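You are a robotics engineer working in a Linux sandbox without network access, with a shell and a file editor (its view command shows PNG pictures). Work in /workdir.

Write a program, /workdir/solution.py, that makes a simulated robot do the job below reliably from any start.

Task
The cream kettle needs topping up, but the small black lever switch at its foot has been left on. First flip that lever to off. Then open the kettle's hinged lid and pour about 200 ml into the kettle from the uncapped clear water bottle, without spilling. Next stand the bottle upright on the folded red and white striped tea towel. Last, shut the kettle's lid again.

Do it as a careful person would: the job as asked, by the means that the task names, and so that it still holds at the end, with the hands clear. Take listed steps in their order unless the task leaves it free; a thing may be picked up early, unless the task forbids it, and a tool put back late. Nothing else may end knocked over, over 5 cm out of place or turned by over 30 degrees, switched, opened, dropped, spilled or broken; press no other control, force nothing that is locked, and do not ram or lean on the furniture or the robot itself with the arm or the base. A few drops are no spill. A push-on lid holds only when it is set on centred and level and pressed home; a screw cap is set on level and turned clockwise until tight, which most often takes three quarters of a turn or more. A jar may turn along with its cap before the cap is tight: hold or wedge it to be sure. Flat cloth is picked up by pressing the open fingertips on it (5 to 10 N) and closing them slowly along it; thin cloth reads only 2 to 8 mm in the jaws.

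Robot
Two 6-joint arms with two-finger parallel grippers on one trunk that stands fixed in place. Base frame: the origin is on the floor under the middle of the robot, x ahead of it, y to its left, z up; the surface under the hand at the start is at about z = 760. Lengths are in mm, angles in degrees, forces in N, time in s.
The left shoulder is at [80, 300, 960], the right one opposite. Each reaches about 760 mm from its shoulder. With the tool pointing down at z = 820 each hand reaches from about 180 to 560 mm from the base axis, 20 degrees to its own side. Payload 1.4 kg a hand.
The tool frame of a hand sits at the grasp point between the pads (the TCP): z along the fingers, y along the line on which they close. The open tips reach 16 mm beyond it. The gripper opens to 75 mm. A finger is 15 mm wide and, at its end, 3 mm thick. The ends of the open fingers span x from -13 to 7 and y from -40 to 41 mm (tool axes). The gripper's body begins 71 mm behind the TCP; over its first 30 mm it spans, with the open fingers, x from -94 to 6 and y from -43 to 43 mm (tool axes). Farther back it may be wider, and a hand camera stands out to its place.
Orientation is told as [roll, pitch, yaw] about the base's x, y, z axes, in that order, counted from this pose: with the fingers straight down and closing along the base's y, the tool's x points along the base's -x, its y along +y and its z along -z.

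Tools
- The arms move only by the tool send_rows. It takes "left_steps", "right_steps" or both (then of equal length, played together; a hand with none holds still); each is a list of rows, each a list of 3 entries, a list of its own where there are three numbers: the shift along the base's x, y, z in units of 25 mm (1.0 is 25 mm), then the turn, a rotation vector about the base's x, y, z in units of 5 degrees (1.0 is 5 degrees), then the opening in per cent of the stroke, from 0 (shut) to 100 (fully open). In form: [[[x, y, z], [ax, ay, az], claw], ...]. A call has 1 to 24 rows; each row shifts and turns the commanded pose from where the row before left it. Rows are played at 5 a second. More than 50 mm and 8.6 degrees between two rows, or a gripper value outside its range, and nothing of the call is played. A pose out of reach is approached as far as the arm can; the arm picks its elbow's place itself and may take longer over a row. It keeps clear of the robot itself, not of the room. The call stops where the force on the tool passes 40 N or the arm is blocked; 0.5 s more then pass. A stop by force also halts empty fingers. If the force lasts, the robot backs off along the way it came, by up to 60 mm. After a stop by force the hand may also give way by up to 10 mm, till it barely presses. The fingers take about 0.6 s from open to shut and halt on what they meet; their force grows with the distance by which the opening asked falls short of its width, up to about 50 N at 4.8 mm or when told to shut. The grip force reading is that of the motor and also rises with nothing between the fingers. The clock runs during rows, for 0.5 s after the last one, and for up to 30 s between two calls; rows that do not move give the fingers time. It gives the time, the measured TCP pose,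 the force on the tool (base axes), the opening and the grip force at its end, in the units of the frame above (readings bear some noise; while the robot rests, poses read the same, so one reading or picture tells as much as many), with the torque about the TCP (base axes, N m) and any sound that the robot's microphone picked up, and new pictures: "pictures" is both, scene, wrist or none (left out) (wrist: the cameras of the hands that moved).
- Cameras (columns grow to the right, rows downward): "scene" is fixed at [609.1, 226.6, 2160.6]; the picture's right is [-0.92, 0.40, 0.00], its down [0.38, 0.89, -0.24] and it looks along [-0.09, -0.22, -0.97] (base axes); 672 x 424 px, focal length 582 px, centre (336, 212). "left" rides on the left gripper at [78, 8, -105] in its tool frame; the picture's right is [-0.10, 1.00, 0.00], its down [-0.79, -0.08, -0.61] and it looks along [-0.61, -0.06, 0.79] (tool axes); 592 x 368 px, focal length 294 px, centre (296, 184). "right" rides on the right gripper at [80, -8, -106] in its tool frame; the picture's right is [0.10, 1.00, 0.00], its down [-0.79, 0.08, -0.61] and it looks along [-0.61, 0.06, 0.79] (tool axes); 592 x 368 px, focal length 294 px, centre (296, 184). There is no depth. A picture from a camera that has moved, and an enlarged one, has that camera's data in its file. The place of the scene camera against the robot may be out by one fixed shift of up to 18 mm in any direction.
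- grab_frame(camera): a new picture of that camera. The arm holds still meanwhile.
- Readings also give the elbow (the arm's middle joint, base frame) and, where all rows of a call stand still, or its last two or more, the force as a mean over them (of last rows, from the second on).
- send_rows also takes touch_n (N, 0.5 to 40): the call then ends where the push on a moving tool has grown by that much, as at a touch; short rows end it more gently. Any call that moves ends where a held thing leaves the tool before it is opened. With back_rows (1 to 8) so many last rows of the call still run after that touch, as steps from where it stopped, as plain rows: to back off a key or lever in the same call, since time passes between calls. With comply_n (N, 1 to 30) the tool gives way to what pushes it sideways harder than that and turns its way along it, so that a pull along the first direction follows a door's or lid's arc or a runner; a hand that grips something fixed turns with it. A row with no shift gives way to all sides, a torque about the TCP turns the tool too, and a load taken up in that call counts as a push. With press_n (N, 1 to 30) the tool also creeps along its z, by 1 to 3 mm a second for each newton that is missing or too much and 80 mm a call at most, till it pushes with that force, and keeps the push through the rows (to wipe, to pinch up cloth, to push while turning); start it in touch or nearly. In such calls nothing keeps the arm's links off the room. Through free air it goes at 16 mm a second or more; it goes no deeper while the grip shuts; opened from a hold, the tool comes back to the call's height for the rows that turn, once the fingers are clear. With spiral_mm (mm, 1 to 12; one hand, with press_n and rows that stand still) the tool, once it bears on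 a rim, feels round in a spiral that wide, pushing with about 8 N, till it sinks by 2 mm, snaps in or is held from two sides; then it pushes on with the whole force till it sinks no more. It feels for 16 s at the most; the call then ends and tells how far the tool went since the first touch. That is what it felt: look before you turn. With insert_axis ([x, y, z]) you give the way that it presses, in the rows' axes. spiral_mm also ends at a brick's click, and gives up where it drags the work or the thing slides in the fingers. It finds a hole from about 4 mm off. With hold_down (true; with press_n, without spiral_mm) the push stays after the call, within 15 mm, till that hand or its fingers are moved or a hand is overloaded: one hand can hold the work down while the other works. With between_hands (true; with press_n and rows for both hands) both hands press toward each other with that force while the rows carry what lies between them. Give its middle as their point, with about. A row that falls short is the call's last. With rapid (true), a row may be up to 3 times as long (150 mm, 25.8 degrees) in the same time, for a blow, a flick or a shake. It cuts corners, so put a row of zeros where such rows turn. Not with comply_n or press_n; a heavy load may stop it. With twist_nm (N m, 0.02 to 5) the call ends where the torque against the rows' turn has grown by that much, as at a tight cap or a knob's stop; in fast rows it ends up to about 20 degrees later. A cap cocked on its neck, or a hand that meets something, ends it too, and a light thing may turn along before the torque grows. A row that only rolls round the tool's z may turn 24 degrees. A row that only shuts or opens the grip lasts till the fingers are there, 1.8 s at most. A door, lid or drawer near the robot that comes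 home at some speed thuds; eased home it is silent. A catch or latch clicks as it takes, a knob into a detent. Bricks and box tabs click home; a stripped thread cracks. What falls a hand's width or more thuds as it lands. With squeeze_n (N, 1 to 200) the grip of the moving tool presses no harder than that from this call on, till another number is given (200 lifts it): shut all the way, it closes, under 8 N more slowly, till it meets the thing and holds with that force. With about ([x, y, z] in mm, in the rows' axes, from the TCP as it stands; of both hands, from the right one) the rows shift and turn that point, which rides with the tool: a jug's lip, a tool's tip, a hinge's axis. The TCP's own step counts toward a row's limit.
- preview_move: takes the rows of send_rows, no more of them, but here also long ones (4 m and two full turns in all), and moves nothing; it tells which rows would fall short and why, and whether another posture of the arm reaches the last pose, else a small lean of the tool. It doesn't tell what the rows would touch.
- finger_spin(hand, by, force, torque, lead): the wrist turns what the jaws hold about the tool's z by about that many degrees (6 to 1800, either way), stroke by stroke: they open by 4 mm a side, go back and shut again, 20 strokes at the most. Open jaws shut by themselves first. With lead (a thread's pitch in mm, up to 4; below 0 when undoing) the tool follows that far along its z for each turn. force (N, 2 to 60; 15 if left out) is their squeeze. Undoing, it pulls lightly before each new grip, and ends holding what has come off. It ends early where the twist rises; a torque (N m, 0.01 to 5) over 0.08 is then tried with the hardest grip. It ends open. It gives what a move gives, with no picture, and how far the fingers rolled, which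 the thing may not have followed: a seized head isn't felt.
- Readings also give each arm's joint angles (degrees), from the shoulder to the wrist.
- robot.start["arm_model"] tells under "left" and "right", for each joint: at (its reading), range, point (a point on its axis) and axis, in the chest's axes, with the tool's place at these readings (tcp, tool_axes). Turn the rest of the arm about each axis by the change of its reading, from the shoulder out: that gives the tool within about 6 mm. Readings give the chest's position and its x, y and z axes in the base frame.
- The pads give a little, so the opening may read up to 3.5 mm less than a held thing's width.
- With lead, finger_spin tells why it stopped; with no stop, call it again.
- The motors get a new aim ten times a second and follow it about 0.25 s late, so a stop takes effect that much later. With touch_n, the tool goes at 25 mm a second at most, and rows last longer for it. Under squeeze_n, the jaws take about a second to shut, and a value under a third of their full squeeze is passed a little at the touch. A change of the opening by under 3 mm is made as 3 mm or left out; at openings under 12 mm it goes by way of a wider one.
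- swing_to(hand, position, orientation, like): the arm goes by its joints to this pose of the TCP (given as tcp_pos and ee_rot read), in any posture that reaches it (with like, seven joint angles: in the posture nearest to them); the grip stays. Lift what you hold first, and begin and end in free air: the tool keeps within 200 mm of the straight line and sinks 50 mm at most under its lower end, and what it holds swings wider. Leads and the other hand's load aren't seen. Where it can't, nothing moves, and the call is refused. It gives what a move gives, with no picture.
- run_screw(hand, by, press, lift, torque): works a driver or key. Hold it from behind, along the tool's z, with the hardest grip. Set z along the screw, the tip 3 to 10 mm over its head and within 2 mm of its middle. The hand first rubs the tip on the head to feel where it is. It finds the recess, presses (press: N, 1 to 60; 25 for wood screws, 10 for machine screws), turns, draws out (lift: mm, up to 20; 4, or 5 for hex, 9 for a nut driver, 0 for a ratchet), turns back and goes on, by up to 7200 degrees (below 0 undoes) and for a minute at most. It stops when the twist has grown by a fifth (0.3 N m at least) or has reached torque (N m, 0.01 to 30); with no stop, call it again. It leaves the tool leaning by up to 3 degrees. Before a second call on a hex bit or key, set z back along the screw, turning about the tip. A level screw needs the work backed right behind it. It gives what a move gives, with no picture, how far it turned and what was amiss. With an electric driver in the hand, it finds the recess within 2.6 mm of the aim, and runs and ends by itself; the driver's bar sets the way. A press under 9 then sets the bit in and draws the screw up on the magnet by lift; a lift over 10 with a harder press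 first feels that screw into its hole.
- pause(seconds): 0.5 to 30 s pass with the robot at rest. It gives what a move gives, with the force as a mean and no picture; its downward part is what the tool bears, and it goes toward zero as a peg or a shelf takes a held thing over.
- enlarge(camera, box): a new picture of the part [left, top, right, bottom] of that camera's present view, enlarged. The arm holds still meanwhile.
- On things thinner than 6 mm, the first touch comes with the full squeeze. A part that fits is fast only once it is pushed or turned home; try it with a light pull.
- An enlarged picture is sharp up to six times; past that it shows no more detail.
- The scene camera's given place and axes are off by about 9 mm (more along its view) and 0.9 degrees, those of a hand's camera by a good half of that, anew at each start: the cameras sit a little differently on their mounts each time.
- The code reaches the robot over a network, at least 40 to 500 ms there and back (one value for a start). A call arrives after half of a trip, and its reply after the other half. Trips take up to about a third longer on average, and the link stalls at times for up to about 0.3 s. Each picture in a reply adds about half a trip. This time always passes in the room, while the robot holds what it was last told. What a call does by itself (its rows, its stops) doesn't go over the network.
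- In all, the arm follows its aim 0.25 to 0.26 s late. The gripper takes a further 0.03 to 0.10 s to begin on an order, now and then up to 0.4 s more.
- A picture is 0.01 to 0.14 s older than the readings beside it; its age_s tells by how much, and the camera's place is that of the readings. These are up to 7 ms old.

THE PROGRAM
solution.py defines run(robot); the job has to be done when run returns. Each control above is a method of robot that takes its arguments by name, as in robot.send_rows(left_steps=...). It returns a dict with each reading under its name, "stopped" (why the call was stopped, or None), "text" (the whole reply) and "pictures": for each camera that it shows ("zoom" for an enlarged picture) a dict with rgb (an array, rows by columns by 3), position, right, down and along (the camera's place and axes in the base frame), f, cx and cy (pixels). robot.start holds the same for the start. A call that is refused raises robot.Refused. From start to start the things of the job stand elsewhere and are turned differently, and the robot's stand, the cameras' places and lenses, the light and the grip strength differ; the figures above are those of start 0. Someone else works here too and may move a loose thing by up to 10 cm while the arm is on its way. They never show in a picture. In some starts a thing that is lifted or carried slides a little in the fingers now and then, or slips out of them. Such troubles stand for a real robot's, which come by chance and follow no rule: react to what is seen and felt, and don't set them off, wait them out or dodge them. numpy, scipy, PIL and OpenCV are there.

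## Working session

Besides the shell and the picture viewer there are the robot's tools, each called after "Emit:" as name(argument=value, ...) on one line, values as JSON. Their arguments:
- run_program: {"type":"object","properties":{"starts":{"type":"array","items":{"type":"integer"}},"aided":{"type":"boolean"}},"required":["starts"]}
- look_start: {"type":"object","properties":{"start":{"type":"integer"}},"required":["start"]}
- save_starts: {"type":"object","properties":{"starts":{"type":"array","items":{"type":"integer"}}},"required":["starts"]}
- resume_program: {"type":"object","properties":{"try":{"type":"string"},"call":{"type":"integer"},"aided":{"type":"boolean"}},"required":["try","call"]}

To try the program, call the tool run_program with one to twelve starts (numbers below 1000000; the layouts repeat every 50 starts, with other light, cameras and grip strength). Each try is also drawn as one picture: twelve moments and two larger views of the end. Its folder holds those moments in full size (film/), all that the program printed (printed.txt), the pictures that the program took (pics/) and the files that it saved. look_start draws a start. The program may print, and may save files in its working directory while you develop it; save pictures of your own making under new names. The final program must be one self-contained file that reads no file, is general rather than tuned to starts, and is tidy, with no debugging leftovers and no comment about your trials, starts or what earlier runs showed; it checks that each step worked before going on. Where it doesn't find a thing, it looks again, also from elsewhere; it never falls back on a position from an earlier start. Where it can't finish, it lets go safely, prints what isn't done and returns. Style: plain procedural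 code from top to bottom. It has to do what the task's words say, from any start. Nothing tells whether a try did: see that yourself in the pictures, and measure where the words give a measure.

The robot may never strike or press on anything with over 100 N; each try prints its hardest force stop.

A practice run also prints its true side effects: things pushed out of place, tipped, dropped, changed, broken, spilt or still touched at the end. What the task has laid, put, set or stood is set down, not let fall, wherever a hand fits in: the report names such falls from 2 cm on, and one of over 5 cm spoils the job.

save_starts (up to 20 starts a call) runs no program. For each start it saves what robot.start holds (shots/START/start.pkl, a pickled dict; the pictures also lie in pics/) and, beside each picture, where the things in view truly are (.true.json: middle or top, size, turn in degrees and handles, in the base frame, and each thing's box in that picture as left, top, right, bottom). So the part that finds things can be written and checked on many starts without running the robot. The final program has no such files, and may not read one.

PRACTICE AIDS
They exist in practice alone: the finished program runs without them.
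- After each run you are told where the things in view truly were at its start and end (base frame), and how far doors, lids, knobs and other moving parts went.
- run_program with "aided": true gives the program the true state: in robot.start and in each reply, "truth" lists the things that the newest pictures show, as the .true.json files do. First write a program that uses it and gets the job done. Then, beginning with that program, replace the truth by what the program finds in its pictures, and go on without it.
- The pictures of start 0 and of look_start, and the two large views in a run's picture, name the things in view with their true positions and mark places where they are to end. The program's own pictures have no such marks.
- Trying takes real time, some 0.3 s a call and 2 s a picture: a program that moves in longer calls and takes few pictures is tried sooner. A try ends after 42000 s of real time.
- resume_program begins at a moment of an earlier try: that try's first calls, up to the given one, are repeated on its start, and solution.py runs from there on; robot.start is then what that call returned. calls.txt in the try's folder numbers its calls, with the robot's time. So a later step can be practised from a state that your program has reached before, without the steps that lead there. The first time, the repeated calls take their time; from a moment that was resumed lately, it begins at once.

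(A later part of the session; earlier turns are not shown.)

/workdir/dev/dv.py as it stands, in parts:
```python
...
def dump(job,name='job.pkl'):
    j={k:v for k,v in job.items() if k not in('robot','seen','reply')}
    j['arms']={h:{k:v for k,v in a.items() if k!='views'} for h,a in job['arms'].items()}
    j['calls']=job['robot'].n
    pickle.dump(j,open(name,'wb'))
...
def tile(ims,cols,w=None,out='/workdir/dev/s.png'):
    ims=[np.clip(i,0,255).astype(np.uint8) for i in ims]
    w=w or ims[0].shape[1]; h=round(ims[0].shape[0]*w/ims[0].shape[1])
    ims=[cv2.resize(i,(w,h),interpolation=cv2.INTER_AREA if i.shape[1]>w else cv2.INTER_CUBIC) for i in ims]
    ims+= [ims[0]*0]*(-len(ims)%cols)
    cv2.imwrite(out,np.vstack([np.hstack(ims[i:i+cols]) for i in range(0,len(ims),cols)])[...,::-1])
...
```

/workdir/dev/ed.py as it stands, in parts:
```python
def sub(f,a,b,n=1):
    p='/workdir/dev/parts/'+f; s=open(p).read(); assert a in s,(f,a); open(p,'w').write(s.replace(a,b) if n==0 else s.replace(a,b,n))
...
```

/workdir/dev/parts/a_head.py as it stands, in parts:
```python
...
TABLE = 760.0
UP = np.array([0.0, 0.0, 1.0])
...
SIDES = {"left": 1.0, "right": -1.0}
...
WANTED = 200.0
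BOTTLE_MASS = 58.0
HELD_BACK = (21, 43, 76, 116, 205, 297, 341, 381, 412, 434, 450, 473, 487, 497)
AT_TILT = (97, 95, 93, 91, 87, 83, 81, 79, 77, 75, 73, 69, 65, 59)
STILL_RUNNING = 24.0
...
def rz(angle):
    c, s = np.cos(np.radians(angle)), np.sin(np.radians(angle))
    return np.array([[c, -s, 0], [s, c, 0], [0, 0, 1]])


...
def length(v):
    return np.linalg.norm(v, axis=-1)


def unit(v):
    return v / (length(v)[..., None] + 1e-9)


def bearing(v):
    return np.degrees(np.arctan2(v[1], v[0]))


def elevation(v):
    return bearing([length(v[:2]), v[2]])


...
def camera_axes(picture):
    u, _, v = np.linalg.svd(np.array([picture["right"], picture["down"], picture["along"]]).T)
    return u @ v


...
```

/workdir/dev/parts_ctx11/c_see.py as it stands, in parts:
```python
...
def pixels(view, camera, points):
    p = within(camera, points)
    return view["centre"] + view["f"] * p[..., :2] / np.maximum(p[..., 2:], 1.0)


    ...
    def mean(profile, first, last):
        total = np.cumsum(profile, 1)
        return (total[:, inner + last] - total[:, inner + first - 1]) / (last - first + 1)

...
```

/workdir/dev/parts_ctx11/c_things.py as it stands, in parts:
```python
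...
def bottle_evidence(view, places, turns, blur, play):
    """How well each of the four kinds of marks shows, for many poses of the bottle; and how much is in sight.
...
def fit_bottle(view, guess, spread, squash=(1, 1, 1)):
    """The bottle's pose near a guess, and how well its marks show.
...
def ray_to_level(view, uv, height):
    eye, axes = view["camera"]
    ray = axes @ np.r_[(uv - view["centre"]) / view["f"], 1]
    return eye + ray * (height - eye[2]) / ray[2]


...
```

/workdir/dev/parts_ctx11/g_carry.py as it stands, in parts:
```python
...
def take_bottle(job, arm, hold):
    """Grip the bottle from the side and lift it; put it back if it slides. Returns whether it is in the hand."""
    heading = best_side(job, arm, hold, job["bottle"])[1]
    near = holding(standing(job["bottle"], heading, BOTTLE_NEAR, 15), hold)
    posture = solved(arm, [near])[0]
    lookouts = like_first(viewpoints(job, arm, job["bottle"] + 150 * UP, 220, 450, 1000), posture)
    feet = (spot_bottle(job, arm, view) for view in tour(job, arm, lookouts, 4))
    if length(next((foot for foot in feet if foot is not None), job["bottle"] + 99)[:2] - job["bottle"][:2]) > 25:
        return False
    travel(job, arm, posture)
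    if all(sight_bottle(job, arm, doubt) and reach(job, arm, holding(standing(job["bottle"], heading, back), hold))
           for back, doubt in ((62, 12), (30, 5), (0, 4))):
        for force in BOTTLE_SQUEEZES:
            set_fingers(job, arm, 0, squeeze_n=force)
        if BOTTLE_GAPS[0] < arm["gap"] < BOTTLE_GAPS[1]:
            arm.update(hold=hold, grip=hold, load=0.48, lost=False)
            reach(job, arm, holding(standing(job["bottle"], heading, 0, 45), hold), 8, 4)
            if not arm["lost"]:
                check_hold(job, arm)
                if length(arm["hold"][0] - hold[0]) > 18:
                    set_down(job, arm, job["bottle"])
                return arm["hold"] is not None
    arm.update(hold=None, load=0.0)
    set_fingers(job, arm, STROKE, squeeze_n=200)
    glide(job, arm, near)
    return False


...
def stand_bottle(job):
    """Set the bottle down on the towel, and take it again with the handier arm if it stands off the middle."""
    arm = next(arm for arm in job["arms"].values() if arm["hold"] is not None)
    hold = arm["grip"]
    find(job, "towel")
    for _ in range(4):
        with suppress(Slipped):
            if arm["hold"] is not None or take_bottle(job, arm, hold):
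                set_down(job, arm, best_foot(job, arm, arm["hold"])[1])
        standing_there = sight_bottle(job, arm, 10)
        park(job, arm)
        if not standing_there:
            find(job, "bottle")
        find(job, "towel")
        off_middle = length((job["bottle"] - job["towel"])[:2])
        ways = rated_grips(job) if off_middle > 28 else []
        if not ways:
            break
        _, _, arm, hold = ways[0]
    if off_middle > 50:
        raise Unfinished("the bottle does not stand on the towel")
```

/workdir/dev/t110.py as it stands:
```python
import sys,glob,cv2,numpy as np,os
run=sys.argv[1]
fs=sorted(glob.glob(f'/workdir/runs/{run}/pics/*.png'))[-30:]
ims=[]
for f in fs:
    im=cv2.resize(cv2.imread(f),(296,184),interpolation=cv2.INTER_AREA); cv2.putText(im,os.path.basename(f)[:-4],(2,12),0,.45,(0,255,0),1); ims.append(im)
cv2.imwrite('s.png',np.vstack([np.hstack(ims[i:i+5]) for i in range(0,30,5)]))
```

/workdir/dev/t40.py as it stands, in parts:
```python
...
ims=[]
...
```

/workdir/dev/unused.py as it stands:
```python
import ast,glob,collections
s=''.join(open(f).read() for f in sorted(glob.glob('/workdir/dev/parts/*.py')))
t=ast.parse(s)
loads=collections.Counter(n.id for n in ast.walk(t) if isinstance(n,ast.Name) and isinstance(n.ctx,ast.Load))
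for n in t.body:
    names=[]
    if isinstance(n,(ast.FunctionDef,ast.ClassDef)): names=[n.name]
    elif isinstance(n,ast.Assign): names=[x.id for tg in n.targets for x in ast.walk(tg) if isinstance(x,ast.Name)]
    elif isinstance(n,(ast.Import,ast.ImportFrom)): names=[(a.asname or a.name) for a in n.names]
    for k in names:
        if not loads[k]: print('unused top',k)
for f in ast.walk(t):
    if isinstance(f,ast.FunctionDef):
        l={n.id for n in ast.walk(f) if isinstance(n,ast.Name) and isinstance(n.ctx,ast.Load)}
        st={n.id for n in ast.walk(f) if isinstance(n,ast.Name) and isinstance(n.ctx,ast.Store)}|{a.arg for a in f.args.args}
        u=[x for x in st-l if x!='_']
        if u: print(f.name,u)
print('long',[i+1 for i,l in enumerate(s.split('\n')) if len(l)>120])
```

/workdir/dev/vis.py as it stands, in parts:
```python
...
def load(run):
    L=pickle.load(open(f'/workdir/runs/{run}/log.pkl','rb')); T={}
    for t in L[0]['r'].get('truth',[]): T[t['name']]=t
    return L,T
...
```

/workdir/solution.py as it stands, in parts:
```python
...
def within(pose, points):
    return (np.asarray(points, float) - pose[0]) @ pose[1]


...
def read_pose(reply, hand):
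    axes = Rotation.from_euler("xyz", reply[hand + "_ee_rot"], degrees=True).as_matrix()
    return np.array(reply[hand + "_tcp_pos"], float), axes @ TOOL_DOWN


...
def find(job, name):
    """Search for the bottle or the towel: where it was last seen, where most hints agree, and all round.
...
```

```bash
cd /workdir; cmp solution.py runs/055_start18003/solution.py && echo "final build in place"; cd dev; export OMP_NUM_THREADS=1; cat > t113.py <<'E'
from dv import *
run,a,b,h=sys.argv[1],int(sys.argv[2]),int(sys.argv[3]),sys.argv[4]
L=pickle.load(open(f'/workdir/runs/{run}/log.pkl','rb'))
for n in range(a,b+1):
    name,kw,r=L[n]
    if name!='send_rows': print(n,name); continue
    B=[t for t in r.get('truth',[]) if t['name']=='water bottle']
    p=read_pose(r,h)
    print(n,len(kw[h+'_steps']),p[0],np.array(r[h+'_ee_rot']),'gap',r[h+'_finger_gap'],[(t['centre'],t['tilt'],t['yaw'],within(p,t['centre'])) for t in B])
E
python3 t113.py 057_start18003 482 501 right; echo; python3 t113.py 057_start19003 382 399 right
```

```text
final build in place
482 grab_frame
483 6 [282.1 187.5 879.5] [ -9.  -77.4  83.5] gap 75.0 [([270.0, 175.0, 883.0], 0, -150.0, array([ -0.4,   8.3, -15.7]))]
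484 2 [279.9 187.8 875.2] [ -6.3 -77.1  81.1] gap 75.0 [([270.0, 175.0, 883.0], 0, -150.0, array([ -4.4,   6. , -16.3]))]
485 4 [280.3 187.8 875.6] [ -7.1 -77.1  81.8] gap 57.7 [([269.0, 175.0, 883.0], 1, -150.0, array([ -4. ,   7.4, -16.6]))]
486 4 [280.4 187.8 875.6] [ -7.  -77.2  81.6] gap 56.6 [([269.0, 175.0, 883.0], 1, -150.0, array([ -4. ,   7.4, -16.6]))]
487 21 [282.6 193.4 941.5] [-15.6 -80.7  90.4] gap 56.6 [([270.0, 180.0, 947.0], 4, -149.0, array([ -3.3,   8.5, -16.9]))]
488 8 [281.1 190.3 933.7] [-12.2 -79.   86.7] gap 56.6 [([269.0, 178.0, 940.0], 2, -150.0, array([ -3.7,   8.2, -16. ]))]
489 3 [280.9 188.7 930.4] [ -9.9 -78.4  84.8] gap 56.6 [([267.0, 177.0, 937.0], 2, -149.0, array([ -3.9,  10.2, -16. ]))]
490 3 [282.3 186.9 926.5] [ -8.9 -77.7  83.4] gap 56.6 [([268.0, 175.0, 934.0], 1, -150.0, array([ -4.5,  10.4, -16.6]))]
491 grab_frame
492 7 [241.4 208.7 919.1] [ -8.7 -77.6  95.2] gap 56.6 [([232.0, 195.0, 925.0], 1, -138.0, array([ -3. ,   8.4, -15.2]))]
493 grab_frame
494 7 [238.1 209.2 886.9] [ -8.6 -77.6  95.4] gap 56.6 [([229.0, 195.0, 893.0], 1, -138.0, array([ -3.1,   8.1, -15.7]))]
495 6 [237.6 209.3 877.1] [ -9.5 -77.7  96.4] gap 56.6 [([228.0, 195.0, 884.0], 1, -138.0, array([ -3.9,   8.6, -16. ]))]
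496 13 [237.9 208.9 875.6] [-10.5 -78.   97.2] gap 56.6 [([228.0, 196.0, 884.0], 2, -138.0, array([ -5.8,   8.9, -14.9]))]
497 2 [237.8 208.9 875.7] [-10.7 -78.   97.4] gap 56.6 [([228.0, 196.0, 884.0], 2, -138.0, array([ -5.7,   8.8, -14.9]))]
498 4 [236.  205.  867.6] [ -6.7 -76.5  93.6] gap 74.8 [([231.0, 196.0, 883.0], 0, -138.0, array([-13. ,   4.1, -12.6]))]
499 8 [234.8 166.5 854.6] [ -1.6 -73.1  87.8] gap 74.8 [([231.0, 186.0, 883.0], 0, -162.0, array([-32.8,   4.8,  10.1]))]
500 10 [234.  132.8 883.9] [ -5.1 -76.1  91.9] gap 74.8 [([231.0, 185.0, 883.0], 0, -165.0, array([-11.7,   5.8,  50.6]))]
501 grab_frame

382 grab_frame
383 6 [274.8 187.4 875.2] [ -7.5 -77.4  85.3] gap 74.9 [([265.0, 175.0, 883.0], 0, -150.0, array([ -4.7,   6.8, -15.6]))]
384 4 [275.2 188.4 874.8] [ -8.8 -77.4  86.3] gap 57.3 [([264.0, 176.0, 883.0], 1, -151.0, array([ -5.1,   8. , -16. ]))]
385 4 [275.3 188.4 874.8] [ -8.8 -77.4  86.2] gap 56.6 [([264.0, 176.0, 883.0], 1, -151.0, array([ -5.1,   8.1, -16. ]))]
386 21 [279.3 196.2 940.5] [-19.1 -80.9  96.7] gap 55.8 [([266.0, 178.0, 942.0], 7, -151.0, array([  1.1,   9.1, -20.7]))]
387 7 [277.  190.3 932.3] [-13.5 -79.3  91.5] gap 55.8 [([263.0, 174.0, 934.0], 5, -150.0, array([  1.3,  10.3, -18.9]))]
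388 5 [277.  188.6 927.7] [-11.  -78.6  88.4] gap 55.8 [([263.0, 171.0, 930.0], 4, -151.0, array([  1.3,   9.8, -20.3]))]
389 grab_frame
390 6 [241.  211.1 928.3] [-13.1 -78.4  99.6] gap 55.8 [([231.0, 193.0, 930.0], 4, -142.0, array([  1.6,   8.9, -18.7]))]
391 grab_frame
392 7 [238.2 212.6 898.6] [-11.5 -78.1  98.7] gap 55.8 [([228.0, 194.0, 901.0], 4, -141.0, array([  1.1,   9.3, -19.2]))]
393 7 [238.7 212.2 883.6] [-11.5 -78.2  98.4] gap 55.8 [([228.0, 194.0, 886.0], 4, -141.0, array([  1. ,   9.7, -18.9]))]
394 13 [238.9 211.2 880.6] [-10.6 -78.1  97.3] gap 55.8 [([228.0, 193.0, 884.0], 4, -142.0, array([  0.1,   9.8, -19.1]))]
395 2 [239.4 211.3 880.5] [-10.9 -78.3  97.5] gap 55.8 [([228.0, 194.0, 884.0], 4, -142.0, array([ -0.3,  10.3, -18.3]))]
396 4 [237.1 206.3 869.1] [ -5.8 -76.2  92.3] gap 74.9 [([231.0, 200.0, 883.0], 0, -142.0, array([-12.1,   5.4,  -9.8]))]
397 8 [232.6 167.6 857.5] [ -0.6 -73.8  87.5] gap 74.9 [([231.0, 200.0, 883.0], 0, -143.0, array([-33.5,   3.3,  23.9]))]
398 10 [236.  133.3 887.6] [ -6.6 -76.8  93. ] gap 74.9 [([231.0, 200.0, 883.0], 0, -143.0, array([-10.8,   9.1,  65.5]))]
399 grab_frame
```

```bash
cd /workdir/runs; awk '{d=$2-p; p=$2; if(($1>=363&&$1<=370)||($1>=390&&$1<=409)||($1>=430&&$1<=437)) printf "%s:%s:%.1f ",$1,substr($4,1,4),d}' 055_start18003/calls.txt; echo; awk '{d=$2-p; p=$2; if($1>=482&&$1<=501) printf "%s:%s:%.1f ",$1,substr($4,1,4),d}' 057_start18003/calls.txt; echo; grep -hE -B4 -A3 "left the tool" 043_start53/out.txt 043_start25/out.txt | cut -c1-210
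```

```text
363:grab:0.2 364:send:2.0 365:send:2.6 366:send:1.4 367:send:4.5 368:send:1.6 369:send:3.0 370:grab:0.1 390:grab:0.0 391:send:2.1 392:send:2.2 393:send:1.4 394:send:4.8 395:send:2.2 396:send:1.4 397:grab:0.1 398:send:1.9 399:grab:0.2 400:send:2.4 401:send:1.2 402:send:1.0 403:send:2.0 404:send:3.3 405:send:1.0 406:send:1.6 407:send:2.4 408:send:2.6 409:grab:0.1 430:grab:0.1 431:send:2.2 432:send:2.9 433:send:1.4 434:send:4.9 435:send:1.8 436:send:3.2 437:grab:0.1 
482:grab:0.1 483:send:2.1 484:send:1.1 485:send:2.4 486:send:1.3 487:send:4.9 488:send:2.2 489:send:1.2 490:send:1.2 491:grab:0.0 492:send:2.5 493:grab:0.1 494:send:2.2 495:send:1.8 496:send:3.2 497:send:1.0 498:send:1.6 499:send:2.3 500:send:2.6 501:grab:0.1 
266-267   670 sight_bottle True 
268-269   673 sight_bottle True 
270-271   677 set_fingers (58.6, 8.6)
271-272   679 set_fingers (57.0, 14.3)
   ! 273 send_rows stopped in row 20 (right hand): the held thing left the tool; the commanded pose is now the measured one ['stopped in row 20 (right hand): the held thing left the tool; the commanded pose is 
272-273   684 reach MISS [ 3.8 12.9 37.1]
275-276   690 sight_bottle False 
279-283   709 find bottle [257.2 147.5 777. ] true None
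--
197-198   463 sight_bottle True 
201-202   468 sight_bottle True 
203-204   473 set_fingers (58.5, 8.2)
204-205   474 set_fingers (57.6, 11.3)
   ! 206 send_rows stopped in row 21 (right hand): the held thing left the tool; the commanded pose is now the measured one ['stopped in row 21 (right hand): the held thing left the tool; the commanded pose is 
205-206   479 reach MISS [ 9.6 10.4 36.5]
210-215   500 find bottle [452.1 227.9 760. ] true None
215-215   500 plan_bottle ('right', array([86.5,  0. , 27.5]), array([303.8,  60. ,  60. ]))
```

```bash
cd /workdir/dev && python3 - <<'E'
from ed import *
sub('g_carry.py','arm.update(hold=hold, grip=hold, load=0.48, lost=False)','arm.update(hold=hold, grip=hold, load=(job.get("full", USUAL_MASS) - job["poured"]) / 1000, lost=False)')
sub('a_head.py','BOTTLE_MASS = 58.0\n','BOTTLE_MASS = 58.0\nUSUAL_MASS = 480.0  # with its water, until it has been weighed\n')
sub('g_carry.py','''    find(job, "towel")
    for _ in range(4):''','''    find(job, "towel")
    for _ in range(6):''')
E
python3 unused.py; python3 build.py final; diff final_v1.py ../solution.py; cp ../solution.py final_v2.py
```

```text
spot_towel ['arm']
long []
1788 lines
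57a58
> USUAL_MASS = 480.0  # with its water, until it has been weighed
1609c1610
<             arm.update(hold=hold, grip=hold, load=0.48, lost=False)
---
>             arm.update(hold=hold, grip=hold, load=(job.get("full", USUAL_MASS) - job["poured"]) / 1000, lost=False)
1730c1731
<     for _ in range(4):
---
>     for _ in range(6):
```

Emit:
run_program(starts=[20003,21017,22032,23049,24025])

```text
start 20003: the program ran to its end; ended at 954 s after 400 calls; force stops 0; side effects: none; picture: runs/058_start20003/film.png
truly, at the start (base frame, mm): kettle switch middle [438.0, 346.0, 789.0], turned to 14.0 degrees (shut 0.0, open 14.0); kettle lid middle [470.0, 450.0, 975.0], turned to -0.0 degrees (shut 0.0, open 82.0); water bottle middle [161.0, 554.0, 866.0], turned 39.0 degrees; kettle middle [489.0, 430.0, 874.0], turned -45.0 degrees; folded tea towel middle [234.0, 209.0, 768.0], turned 51.0 degrees; teaspoon middle [467.0, 297.0, 767.0], turned -33.0 degrees; kettle base middle [467.0, 453.0, 771.0], turned -45.0 degrees; lid middle [460.0, 106.0, 766.0], turned -45.0 degrees; lid middle [530.0, -35.0, 913.0], turned -45.0 degrees; coffee jar middle [530.0, -35.0, 841.0], turned -45.0 degrees; dial middle [587.0, 92.0, 808.0], turned to 0.0 degrees (shut 0.0, open 355.0); kitchen timer middle [587.0, 92.0, 777.0], turned -45.0 degrees; kettle cord middle [581.0, 569.0, 791.0]; sponge middle [707.0, 127.0, 776.0]; spray bottle trigger middle [769.0, 240.0, 985.0], turned to -0.0 degrees (shut 0.0, open 20.0); spray bottle middle [799.0, 219.0, 895.0], turned -35.0 degrees
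truly, at the end (base frame, mm): kettle switch middle [437.0, 344.0, 798.0], turned to 0.0 degrees (shut 0.0, open 14.0); kettle lid middle [469.0, 449.0, 975.0], turned to -0.0 degrees (shut 0.0, open 82.0); water bottle middle [229.0, 194.0, 883.0], turned -143.0 degrees; kettle middle [489.0, 429.0, 874.0], turned -45.0 degrees; folded tea towel middle [234.0, 209.0, 768.0], turned 51.0 degrees; teaspoon middle [467.0, 297.0, 767.0], turned -33.0 degrees; lid middle [530.0, -35.0, 913.0], turned -45.0 degrees; kettle base middle [467.0, 452.0, 771.0], turned -45.0 degrees; lid middle [460.0, 106.0, 766.0], turned -45.0 degrees; coffee jar middle [530.0, -35.0, 841.0], turned -45.0 degrees; dial middle [587.0, 92.0, 808.0], turned to 0.0 degrees (shut 0.0, open 355.0)
truly, parts that move: kettle switch turns from 0 (shut) to 14 (open) degrees: 14 at the start, -0 to 14 on the way, 0 at the end; kettle lid turns from 0 (shut) to 82 (open) degrees: -0 at the start, -0 to 82 on the way, -0 at the end; dial turns from 0 (shut) to 355 (open) degrees: 0 at the start, 0 to 0 on the way, 0 at the end; spray bottle trigger turns from 0 (shut) to 20 (open) degrees: -0 at the start, -0 to -0 on the way, -0 at the end; desk fan speed dial turns from 0 (shut) to 120 (open) degrees: 0 at the start, 0 to 0 on the way, 0 at the end; desk fan vanes turns from 0 (shut) to 180 (open) degrees: 0 at the start, 0 to 0 on the way, 0 at the end; iron heat dial turns from 0 (shut) to 270 (open) degrees: 0 at the start, 0 to 0 on the way, 0 at the end
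Done; about 183 ml were poured.

start 21017: the program ran to its end; ended at 917 s after 361 calls; force stops 0; side effects: none; picture: runs/058_start21017/film.png
truly, at the start (base frame, mm): kettle switch middle [615.0, 28.0, 789.0], turned to 14.0 degrees (shut 0.0, open 14.0); kettle lid middle [646.0, 132.0, 975.0], turned to -0.0 degrees (shut 0.0, open 82.0); water bottle middle [284.0, 148.0, 866.0], turned 157.0 degrees; kettle middle [666.0, 112.0, 874.0], turned -45.0 degrees; folded tea towel middle [513.0, -127.0, 768.0], turned -7.0 degrees; creased handkerchief middle [439.0, 435.0, 777.0], its own corners [[241.0, 432.0, 778.0], [426.0, 250.0, 780.0], [618.0, 434.0, 777.0], [432.0, 615.0, 781.0]], 100% lying open; table ironing board middle [435.0, 435.0, 768.0], turned -45.0 degrees; lid middle [636.0, -212.0, 766.0], turned -45.0 degrees; lid middle [707.0, -354.0, 913.0], turned -45.0 degrees; kettle base middle [643.0, 134.0, 771.0], turned -45.0 degrees; coffee jar middle [707.0, -354.0, 841.0], turned -45.0 degrees; kettle cord middle [758.0, 250.0, 791.0]; dial middle [764.0, -226.0, 808.0], turned to 0.0 degrees (shut 0.0, open 355.0); kitchen timer middle [764.0, -226.0, 777.0], turned -45.0 degrees; grey lead plug middle [215.0, 621.0, 763.0], turned 158.0 degrees; teaspoon middle [643.0, -21.0, 767.0], turned -33.0 degrees
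truly, at the end (base frame, mm): kettle switch middle [620.0, 22.0, 798.0], turned to 0.0 degrees (shut 0.0, open 14.0); kettle lid middle [683.0, 96.0, 1032.0], turned to 82.0 degrees (shut 0.0, open 82.0); water bottle middle [284.0, 148.0, 866.0], turned 157.0 degrees; kettle middle [666.0, 110.0, 874.0], turned -41.0 degrees; folded tea towel middle [513.0, -127.0, 768.0], turned -7.0 degrees; creased handkerchief middle [439.0, 435.0, 777.0], its own corners [[241.0, 432.0, 778.0], [426.0, 250.0, 780.0], [618.0, 434.0, 777.0], [432.0, 615.0, 781.0]], 100% lying open; table ironing board middle [435.0, 435.0, 768.0], turned -45.0 degrees
truly, parts that move: kettle switch turns from 0 (shut) to 14 (open) degrees: 14 at the start, -0 to 14 on the way, 0 at the end; kettle lid turns from 0 (shut) to 82 (open) degrees: -0 at the start, -0 to 82 on the way, 82 at the end; dial turns from 0 (shut) to 355 (open) degrees: 0 at the start, 0 to 0 on the way, 0 at the end; spray bottle trigger turns from 0 (shut) to 20 (open) degrees: -0 at the start, -0 to -0 on the way, -0 at the end; desk fan speed dial turns from 0 (shut) to 120 (open) degrees: 0 at the start, 0 to 0 on the way, 0 at the end; iron heat dial turns from 0 (shut) to 270 (open) degrees: 0 at the start, 0 to 0 on the way, 0 at the end; desk fan vanes turns from 0 (shut) to 180 (open) degrees: 0 at the start, 0 to 0 on the way, 0 at the end
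Stopped: the bottle could not be taken. Not done: pour the water; stand the bottle on the towel; shut the lid.

start 22032: the program ran to its end; ended at 851 s after 342 calls; force stops 0; side effects: none; picture: runs/058_start22032/film.png
truly, at the start (base frame, mm): kettle switch middle [685.0, -43.0, 789.0], turned to 14.0 degrees (shut 0.0, open 14.0); kettle lid middle [717.0, 62.0, 975.0], turned to -0.0 degrees (shut 0.0, open 82.0); water bottle middle [329.0, 54.0, 866.0], turned -172.0 degrees; kettle middle [736.0, 41.0, 874.0], turned -45.0 degrees; folded tea towel middle [448.0, -115.0, 768.0], turned 129.0 degrees; creased handkerchief middle [510.0, 364.0, 777.0], its own corners [[312.0, 361.0, 778.0], [496.0, 179.0, 780.0], [688.0, 363.0, 777.0], [503.0, 545.0, 781.0]], 100% lying open; table ironing board middle [506.0, 364.0, 768.0], turned -45.0 degrees; lid middle [707.0, -283.0, 766.0], turned -45.0 degrees; iron middle [573.0, 650.0, 850.0], turned -45.0 degrees; teaspoon middle [714.0, -92.0, 767.0], turned -33.0 degrees; silicone iron rest middle [573.0, 651.0, 767.0], turned -45.0 degrees; kettle base middle [714.0, 64.0, 771.0], turned -45.0 degrees; iron cord middle [792.0, 439.0, 777.0]
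truly, at the end (base frame, mm): kettle switch middle [700.0, -49.0, 798.0], turned to 0.0 degrees (shut 0.0, open 14.0); kettle lid middle [720.0, 59.0, 975.0], turned to -0.0 degrees (shut 0.0, open 82.0); water bottle middle [440.0, -109.0, 883.0], turned -147.0 degrees; kettle middle [742.0, 41.0, 874.0], turned -39.0 degrees; folded tea towel middle [448.0, -115.0, 768.0], turned 129.0 degrees; creased handkerchief middle [510.0, 364.0, 777.0], its own corners [[312.0, 361.0, 778.0], [496.0, 179.0, 780.0], [688.0, 363.0, 777.0], [503.0, 545.0, 781.0]], 100% lying open; table ironing board middle [506.0, 364.0, 768.0], turned -45.0 degrees
truly, parts that move: kettle switch turns from 0 (shut) to 14 (open) degrees: 14 at the start, -0 to 14 on the way, 0 at the end; kettle lid turns from 0 (shut) to 82 (open) degrees: -0 at the start, -0 to 82 on the way, -0 at the end; dial turns from 0 (shut) to 355 (open) degrees: 0 at the start, 0 to 0 on the way, 0 at the end; spray bottle trigger turns from 0 (shut) to 20 (open) degrees: -0 at the start, -0 to -0 on the way, -0 at the end; desk fan speed dial turns from 0 (shut) to 120 (open) degrees: 0 at the start, 0 to 0 on the way, 0 at the end; desk fan vanes turns from 0 (shut) to 180 (open) degrees: 0 at the start, 0 to 0 on the way, 0 at the end
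Done; about 194 ml were poured.

start 23049: the program ran to its end; ended at 698 s after 296 calls; force stops 0; side effects: none; picture: runs/058_start23049/film.png
truly, at the start (base frame, mm): kettle switch middle [504.0, -115.0, 789.0], turned to 14.0 degrees (shut 0.0, open 14.0); kettle lid middle [601.0, -63.0, 975.0], turned to -0.0 degrees (shut 0.0, open 82.0); water bottle middle [401.0, 110.0, 866.0], turned -93.0 degrees; kettle middle [600.0, -91.0, 874.0], turned -90.0 degrees; folded tea towel middle [301.0, -85.0, 768.0], turned -16.0 degrees; lid middle [350.0, -300.0, 766.0], turned -90.0 degrees; dial middle [430.0, -400.0, 808.0], turned to 0.0 degrees (shut 0.0, open 355.0); kitchen timer middle [430.0, -400.0, 777.0], turned -90.0 degrees; lid middle [300.0, -450.0, 913.0], turned -90.0 degrees; coffee jar middle [300.0, -450.0, 841.0], turned -90.0 degrees; teaspoon middle [490.0, -170.0, 767.0], turned -78.0 degrees; sponge middle [540.0, -460.0, 776.0]; creased handkerchief middle [668.0, 297.0, 777.0], its own corners [[526.0, 435.0, 778.0], [528.0, 176.0, 780.0], [793.0, 170.0, 777.0], [791.0, 429.0, 781.0]], 100% lying open; table ironing board middle [665.0, 300.0, 768.0], turned -90.0 degrees; spray bottle middle [670.0, -460.0, 895.0], turned -80.0 degrees; kettle base middle [600.0, -60.0, 771.0], turned -90.0 degrees
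truly, at the end (base frame, mm): kettle switch middle [501.0, -113.0, 798.0], turned to 0.0 degrees (shut 0.0, open 14.0); kettle lid middle [599.0, -62.0, 975.0], turned to -0.0 degrees (shut 0.0, open 82.0); water bottle middle [294.0, -89.0, 883.0], turned -58.0 degrees; kettle middle [598.0, -90.0, 874.0], turned -91.0 degrees; folded tea towel middle [301.0, -85.0, 768.0], turned -16.0 degrees; lid middle [300.0, -450.0, 913.0], turned -90.0 degrees; coffee jar middle [300.0, -450.0, 841.0], turned -90.0 degrees; lid middle [350.0, -300.0, 766.0], turned -90.0 degrees; dial middle [430.0, -400.0, 808.0], turned to 0.0 degrees (shut 0.0, open 355.0); kitchen timer middle [430.0, -400.0, 777.0], turned -90.0 degrees; teaspoon middle [490.0, -170.0, 767.0], turned -78.0 degrees; spray bottle trigger middle [664.0, -424.0, 985.0], turned to -0.0 degrees (shut 0.0, open 20.0); sponge middle [540.0, -460.0, 776.0]
truly, parts that move: kettle switch turns from 0 (shut) to 14 (open) degrees: 14 at the start, -0 to 14 on the way, 0 at the end; kettle lid turns from 0 (shut) to 82 (open) degrees: -0 at the start, -0 to 82 on the way, -0 at the end; dial turns from 0 (shut) to 355 (open) degrees: 0 at the start, 0 to 0 on the way, 0 at the end; desk fan speed dial turns from 0 (shut) to 120 (open) degrees: 0 at the start, 0 to 0 on the way, 0 at the end; desk fan vanes turns from 0 (shut) to 180 (open) degrees: 0 at the start, 0 to 0 on the way, 0 at the end; spray bottle trigger turns from 0 (shut) to 20 (open) degrees: -0 at the start, -0 to -0 on the way, -0 at the end
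Done; about 189 ml were poured.

start 24025: the program ran to its end; ended at 791 s after 334 calls; force stops 0; side effects: none; picture: runs/058_start24025/film.png
truly, at the start (base frame, mm): kettle switch middle [504.0, -115.0, 789.0], turned to 14.0 degrees (shut 0.0, open 14.0); kettle lid middle [601.0, -63.0, 975.0], turned to -0.0 degrees (shut 0.0, open 82.0); water bottle middle [450.0, 229.0, 866.0], turned 175.0 degrees; kettle middle [600.0, -91.0, 874.0], turned -90.0 degrees; folded tea towel middle [336.0, -104.0, 768.0], turned 91.0 degrees; lid middle [350.0, -300.0, 766.0], turned -90.0 degrees; dial middle [430.0, -400.0, 808.0], turned to 0.0 degrees (shut 0.0, open 355.0); kitchen timer middle [430.0, -400.0, 777.0], turned -90.0 degrees; teaspoon middle [490.0, -170.0, 767.0], turned -78.0 degrees; coffee jar middle [300.0, -450.0, 841.0], turned -90.0 degrees; sponge middle [540.0, -460.0, 776.0]; spray bottle middle [670.0, -460.0, 895.0], turned -80.0 degrees; kettle base middle [600.0, -60.0, 771.0], turned -90.0 degrees; creased handkerchief middle [668.0, 297.0, 777.0], its own corners [[526.0, 435.0, 778.0], [528.0, 176.0, 780.0], [793.0, 170.0, 777.0], [791.0, 429.0, 781.0]], 100% lying open; table ironing board middle [665.0, 300.0, 768.0], turned -90.0 degrees; mobile phone middle [525.0, 625.0, 765.0], turned 76.0 degrees
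truly, at the end (base frame, mm): kettle switch middle [502.0, -113.0, 798.0], turned to 0.0 degrees (shut 0.0, open 14.0); kettle lid middle [600.0, -62.0, 975.0], turned to -0.0 degrees (shut 0.0, open 82.0); water bottle middle [331.0, -102.0, 883.0], turned -161.0 degrees; kettle middle [599.0, -90.0, 874.0], turned -91.0 degrees; folded tea towel middle [336.0, -104.0, 768.0], turned 91.0 degrees; lid middle [300.0, -450.0, 913.0], turned -90.0 degrees; coffee jar middle [300.0, -450.0, 841.0], turned -90.0 degrees; lid middle [350.0, -300.0, 766.0], turned -90.0 degrees; dial middle [430.0, -400.0, 808.0], turned to 0.0 degrees (shut 0.0, open 355.0); kitchen timer middle [430.0, -400.0, 777.0], turned -90.0 degrees; teaspoon middle [490.0, -170.0, 767.0], turned -78.0 degrees; sponge middle [540.0, -460.0, 776.0]
truly, parts that move: kettle switch turns from 0 (shut) to 14 (open) degrees: 14 at the start, -0 to 14 on the way, 0 at the end; kettle lid turns from 0 (shut) to 82 (open) degrees: -0 at the start, -0 to 82 on the way, -0 at the end; dial turns from 0 (shut) to 355 (open) degrees: 0 at the start, 0 to 0 on the way, 0 at the end; desk fan speed dial turns from 0 (shut) to 120 (open) degrees: 0 at the start, 0 to 0 on the way, 0 at the end; desk fan vanes turns from 0 (shut) to 180 (open) degrees: 0 at the start, 0 to 0 on the way, 0 at the end; spray bottle trigger turns from 0 (shut) to 20 (open) degrees: -0 at the start, -0 to -0 on the way, -0 at the end
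Done; about 206 ml were poured.
```

```bash
cd /workdir; cmp solution.py dev/final_v2.py && echo v2 in place; awk '{d=$2-p; p=$2; if($1>=150&&$1<=260) printf "%s:%s ",$1,substr($4,1,2)}' runs/058_start21017/calls.txt; echo; cd dev; python3 t110.py 058_start21017
```

```text
v2 in place
150:se 151:gr 152:en 153:se 154:se 155:gr 156:se 157:se 158:se 159:se 160:se 161:se 162:se 163:se 164:se 165:se 166:se 167:se 168:gr 169:se 170:se 171:se 172:se 173:se 174:se 175:se 176:se 177:se 178:se 179:se 180:se 181:se 182:se 183:se 184:se 185:se 186:se 187:se 188:se 189:se 190:se 191:gr 192:en 193:se 194:se 195:gr 196:en 197:se 198:se 199:gr 200:se 201:se 202:gr 203:se 204:se 205:se 206:se 207:se 208:se 209:se 210:se 211:se 212:se 213:se 214:gr 215:en 216:en 217:se 218:se 219:gr 220:en 221:en 222:se 223:se 224:gr 225:en 226:se 227:se 228:gr 229:se 230:gr 231:se 232:se 233:se 234:se 235:se 236:se 237:se 238:se 239:se 240:se 241:gr 242:en 243:en 244:se 245:se 246:gr 247:en 248:en 249:se 250:se 251:gr 252:en 253:se 254:se 255:gr 256:se 257:gr 258:se 259:se 260:se 
```

View /workdir/dev/s.png

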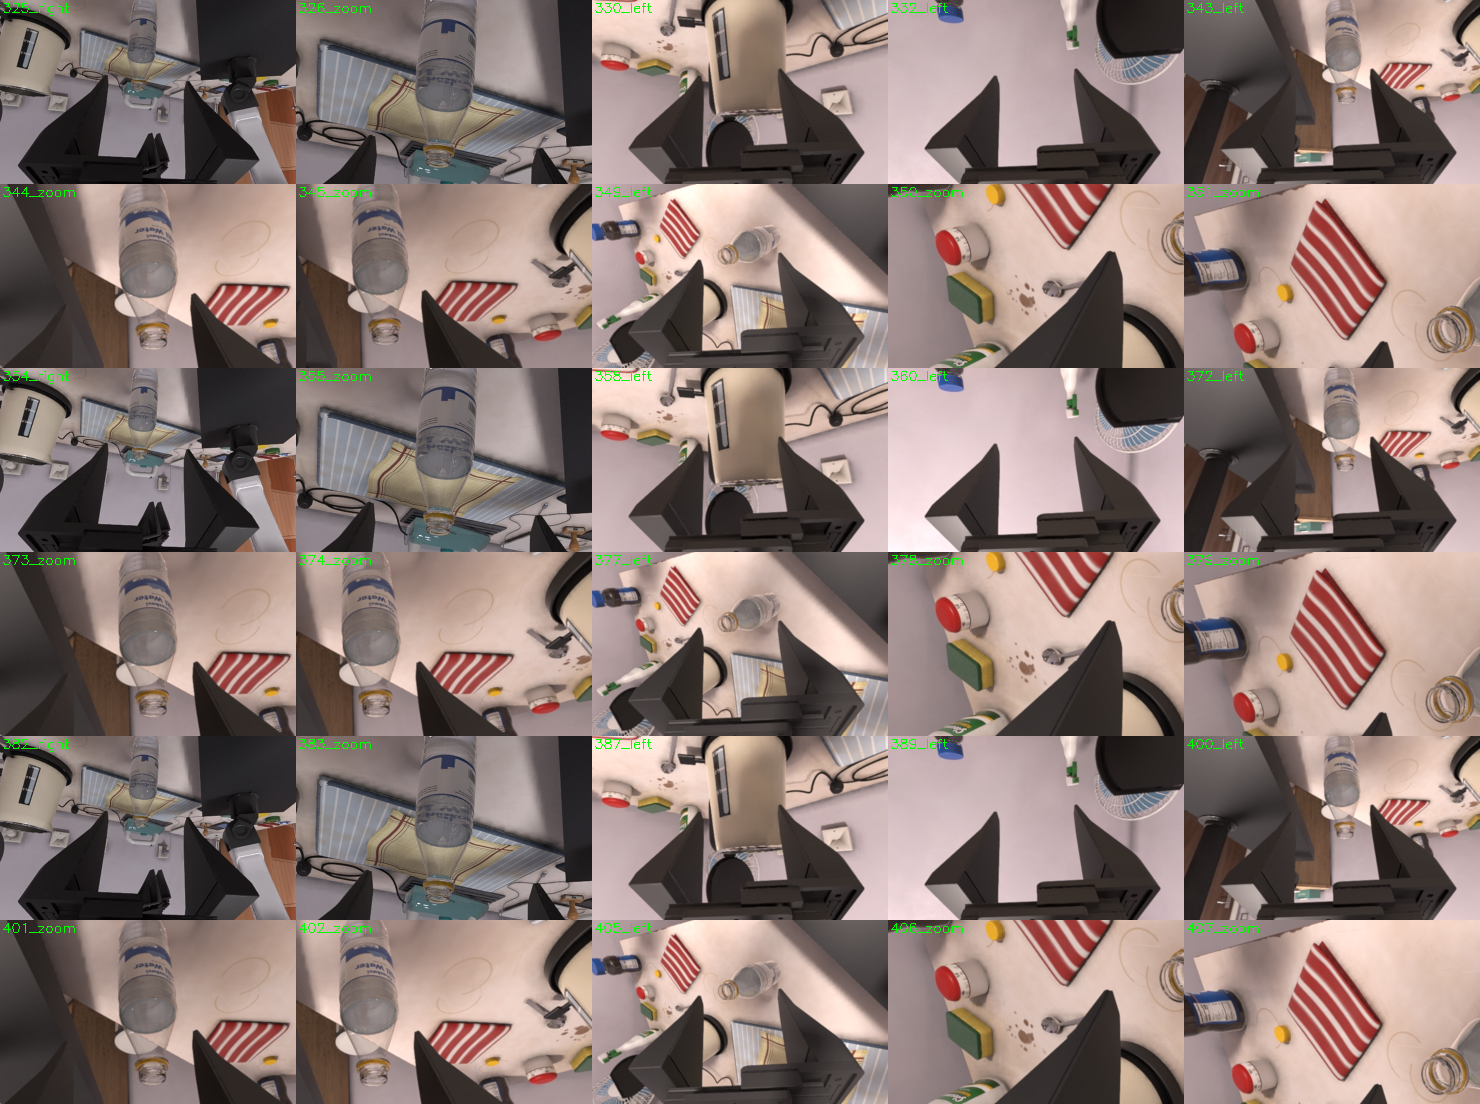

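```bash
cd /workdir/dev; export OMP_NUM_THREADS=1; ls ../runs/058_start21017/pics | head -8 | tr '\n' ' '; cat > t114.py <<'E'
from dv import *
import json
np.set_printoptions(precision=2)
def load(f):
    j=json.load(open(f[:-4]+'.json')); j['rgb']=cv2.imread(f)[...,::-1]; return j
def tint_of(j):
    rgb=j['rgb'].astype(np.float32); sm=np.log(cv2.GaussianBlur(rgb,(0,0),1.)+8); light=cv2.GaussianBlur(rgb.mean(2),(0,0),.6)
    return np.median((sm[...,:2]-sm[...,1:])[light>np.percentile(light,85)],axis=0)
def view_of(j,tint):
    rgb=j['rgb'].astype(np.float32)
    v=dict(rgb=rgb,f=j['f'],centre=np.array([j['cx'],j['cy']],float),camera=(np.array(j['position']),camera_axes(j)),free=np.ones(rgb.shape[:2],np.float32))
    sm=np.log(cv2.GaussianBlur(rgb,(0,0),1.)+8); light=cv2.GaussianBlur(rgb.mean(2),(0,0),.6); br=np.percentile(light,85)
    v['red'],v['yellow']=np.moveaxis(sm[...,:2]-sm[...,1:]-tint,2,0); v['light']=light/br
    return v
if __name__=='__main__':
  d='/workdir/runs/058_start21017/pics/'; ims=[]
  for hand,names in(('left',['343_left','344_zoom','349_left','373_zoom']),('right',['354_right','355_zoom'])):
    tint=tint_of(load(sorted(glob.glob(d+f'*_{hand}.png'))[0])); print(hand,'tint',tint)
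    for n in names:
        v=view_of(load(d+n+'.png'),tint); foot=np.array([284,148,760.])
        p,sh=fit_bottle(v,(foot,rz(bearing(foot-v['camera'][0]))),[15,15,15,3,3,0]); p,sh=fit_bottle(v,p,[6,4,4,2,2,0])
        print(n,p[0],sh,'yellow range',v['yellow'].min(),v['yellow'].max())
        ims.append(np.dstack([v['yellow']*400,v['yellow']*400*(v['yellow']>.33),-v['yellow']*400]))
  tile(ims,3,444)
E
python3 t114.py
```

```text
000_left.json 000_left.png 000_right.json 000_right.png 000_scene.json 000_scene.png 007_left.json 007_left.png left tint [0.12 0.07]
343_left [291.89 135.91 745.31] [0.74 0.15 0.   0.4 ] yellow range -0.37226963 1.1177678
344_zoom [290.07 147.23 756.23] [0.93 0.02 0.2  0.58] yellow range -0.4240508 1.3712192
349_left [291.99 139.62 754.  ] [0.09 0.01 0.   0.41] yellow range -0.64046 1.122839
373_zoom [290.77 147.5  756.01] [0.92 0.02 0.19 0.6 ] yellow range -0.3979168 1.3817031
right tint [0.08 0.02]
354_right [281.77 140.72 762.  ] [0.37 0.13 0.11 0.66] yellow range -0.39900446 1.0807447
355_zoom [283.44 141.89 764.6 ] [0.65 0.27 0.43 0.66] yellow range -0.49328136 1.4237742
```

View /workdir/dev/s.png

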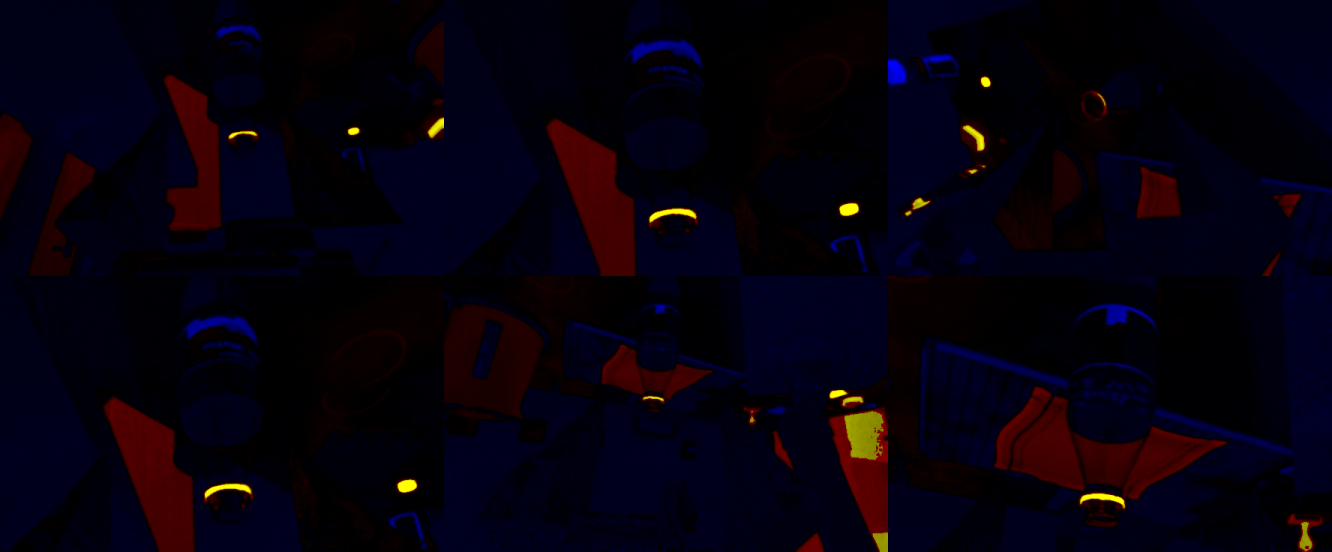

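```bash
cd /workdir/dev; export OMP_NUM_THREADS=1; sed -n '60,90p' dv.py | cut -c1-220; cat > t115.py <<'E'
# evidence at several blurs for every enlarged / side picture of the bottle
from t114 import *
import re
out=[]
for d in sorted(sum([glob.glob(f'/workdir/runs/{r}_*') for r in sys.argv[2:]],[])):
    s=int(d.split('start')[1])%50; T={}
    for f in glob.glob(f'/workdir/shots/{s}/pics/*.true.json'):
        J=json.load(open(f))
        for t in (J if isinstance(J,list) else J.get('things',J.get('truth'))): T[t['name']]=t
    if 'water bottle' not in T: continue
    foot=np.r_[T['water bottle']['centre'][:2],760.]
    fs=sorted(glob.glob(d+'/pics/*.png'))
    if len(fs)<40: continue
    tints={h:tint_of(load(f'{d}/pics/000_{h}.png')) for h in SIDES}; taken=False; seen=[]
    for f in fs[3:]:
        kind=f.split('_')[-1][:-4]
        if kind!='zoom': hand=kind
        j=json.load(open(f[:-4]+'.json')); e=np.array(j['position']); dist=length((e-foot)[:2])
        side=kind!='zoom' and dist<260 and e[2]<880 and (unit(foot+100*UP-e)@j['along'])>.85
        if taken and not side: break
        if side:
            taken=True
            if dist<130: break
        elif kind!='zoom': continue
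        j=load(f); v=view_of(j,tints[hand]); size=np.array(v['rgb'].shape[1::-1])
        aim=ray_to_level(v,size/2,TABLE+130)
        key=np.r_[e,aim]
        if not side and any(length(key-k)<12 for k in seen): continue
        seen.append(key)
        if side or length(pixels(v,v['camera'],foot+130*UP)-size/2)<.16*v['f']:
            p,sh=fit_bottle(v,(foot,rz(bearing(foot-e))),[15,18,18,3,3,0]); p,sh=fit_bottle(v,p,[6,4,4,2,2,0]); label='side' if side else 'true'
        else:
            if 'kettle' in T and length(pixels(v,v['camera'],T['kettle']['centre'])-size/2)<.45*v['f'] and length((aim-T['kettle']['centre'])[:2])>250: continue
            p,sh=fit_bottle(v,(aim-130*UP,rz(bearing(aim-e))),[15,8,8,.5,.5,0]); label='false'
            if length((p[0]-foot)[:2])<60: continue
        pixel=length(p[0]+120*UP-e)/v['f']
        ev=[bottle_evidence(v,p[0][None],p[1][None],b,pl)[0][0] for b,pl in((np.clip(1.5*pixel,1,3.5),0),(2,round(.8/pixel)),(3,round(1.3/pixel)),(4,round(1.3/pixel)))]
        out.append((f[14:],label,-elevation(foot+90*UP-e),pixel,np.array(ev)))
pickle.dump(out,open(sys.argv[1],'wb')); print(len(out))
E
(timeout 560 python3 t115.py ev1.pkl 049 050 053 058 035 & timeout 560 python3 t115.py ev2.pkl 054 055 048 044 043; wait) 2>&1 | tail
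```

```text
    return im
def lines(im,uv,col=(0,255,0),closed=True):
    cv2.polylines(im,[np.round((np.clip(uv,-999,3000)-.5)*16).astype(np.int32)],closed,col,1,cv2.LINE_AA,4); return im
def views(run):
    """yield (n, job, arm, view, truth) as the program had them"""
    for n,h,pic,snap,T in pickle.load(open(f'/workdir/runs/{run}/views.pkl','rb')):
        job=pickle.loads(snap if snap[0]==128 else __import__('zlib').decompress(snap)); arm=job['arms'][h]; yield n,job,arm,new_view(arm,pic),T
def label(v,s,w=592):
    im=np.ascontiguousarray(np.clip(v['rgb'] if isinstance(v,dict) else v,0,255).astype(np.uint8)); cv2.putText(im,str(s),(5,20),0,.6,(0,255,0),2); return im
246
300
```

```bash
cd /workdir/dev; cat > t116.py <<'E'
import pickle,numpy as np
np.set_printoptions(precision=2,suppress=True,linewidth=200)
D=pickle.load(open('ev1.pkl','rb'))+pickle.load(open('ev2.pkl','rb'))
def spot(s): return s[0]>.35 and s[1]+s[2]>.3 and min(s[2:])>.15
def sight(s): return s[1]>.2 and s[2]>.15
for lab,test in(('true',spot),('false',spot),('side',sight)):
    E=[d for d in D if d[1]==lab]; print(lab,len(E),'now',sum(test(d[4][0]) for d in E),'max2',sum(test(d[4][[0,2]].max(0)) for d in E),'blur3',sum(test(d[4][2]) for d in E))
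    M=np.array([d[4][[0,2]].max(0) for d in E]); N=np.array([d[4][0] for d in E])
    for q in ((0,2,10,50) if lab!='false' else (50,90,100)): print('   ',q,np.percentile(N,q,axis=0),np.percentile(M,q,axis=0))
    for d in [d for d in E if test(d[4][[0,2]].max(0))==(lab=='false')][:12]: print('  ',d[0],round(d[2]),round(d[3],2),d[4][0],d[4][2])
E
python3 t116.py
```

```text
true 168 now 156 max2 164 blur3 164
    0 [ 0.62 -0.14  0.04  0.31] [ 0.62 -0.1   0.15  0.37]
    2 [0.62 0.01 0.21 0.39] [0.64 0.01 0.23 0.42]
    10 [0.64 0.02 0.3  0.51] [0.67 0.04 0.35 0.54]
    50 [0.7  0.25 0.42 0.65] [0.76 0.31 0.48 0.7 ]
   053_start1016/pics/066_zoom.png 54 0.6 [0.9  0.04 0.21 0.52] [0.68 0.04 0.21 0.42]
   053_start1016/pics/073_zoom.png 54 0.61 [0.96 0.03 0.23 0.55] [0.68 0.02 0.26 0.34]
   053_start1016/pics/180_zoom.png 55 0.58 [0.93 0.04 0.25 0.49] [0.68 0.02 0.26 0.42]
   058_start21017/pics/259_zoom.png 45 0.58 [0.92 0.02 0.2  0.61] [0.85 0.04 0.2  0.68]
false 207 now 0 max2 0 blur3 0
    50 [0.27 0.   0.   0.17] [0.32 0.   0.01 0.27]
    90 [0.64 0.03 0.05 0.53] [0.7  0.04 0.1  0.6 ]
    100 [0.79 0.1  0.33 0.77] [0.94 0.12 0.47 0.82]
side 171 now 171 max2 171 blur3 170
    0 [-0.01  0.28  0.15  0.24] [0.   0.34 0.18 0.24]
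    2 [-0.    0.33  0.21  0.43] [0.   0.39 0.22 0.54]
    10 [0.   0.38 0.26 0.5 ] [0.   0.42 0.3  0.61]
    50 [0.03 0.53 0.42 0.71] [0.03 0.62 0.46 0.82]
```

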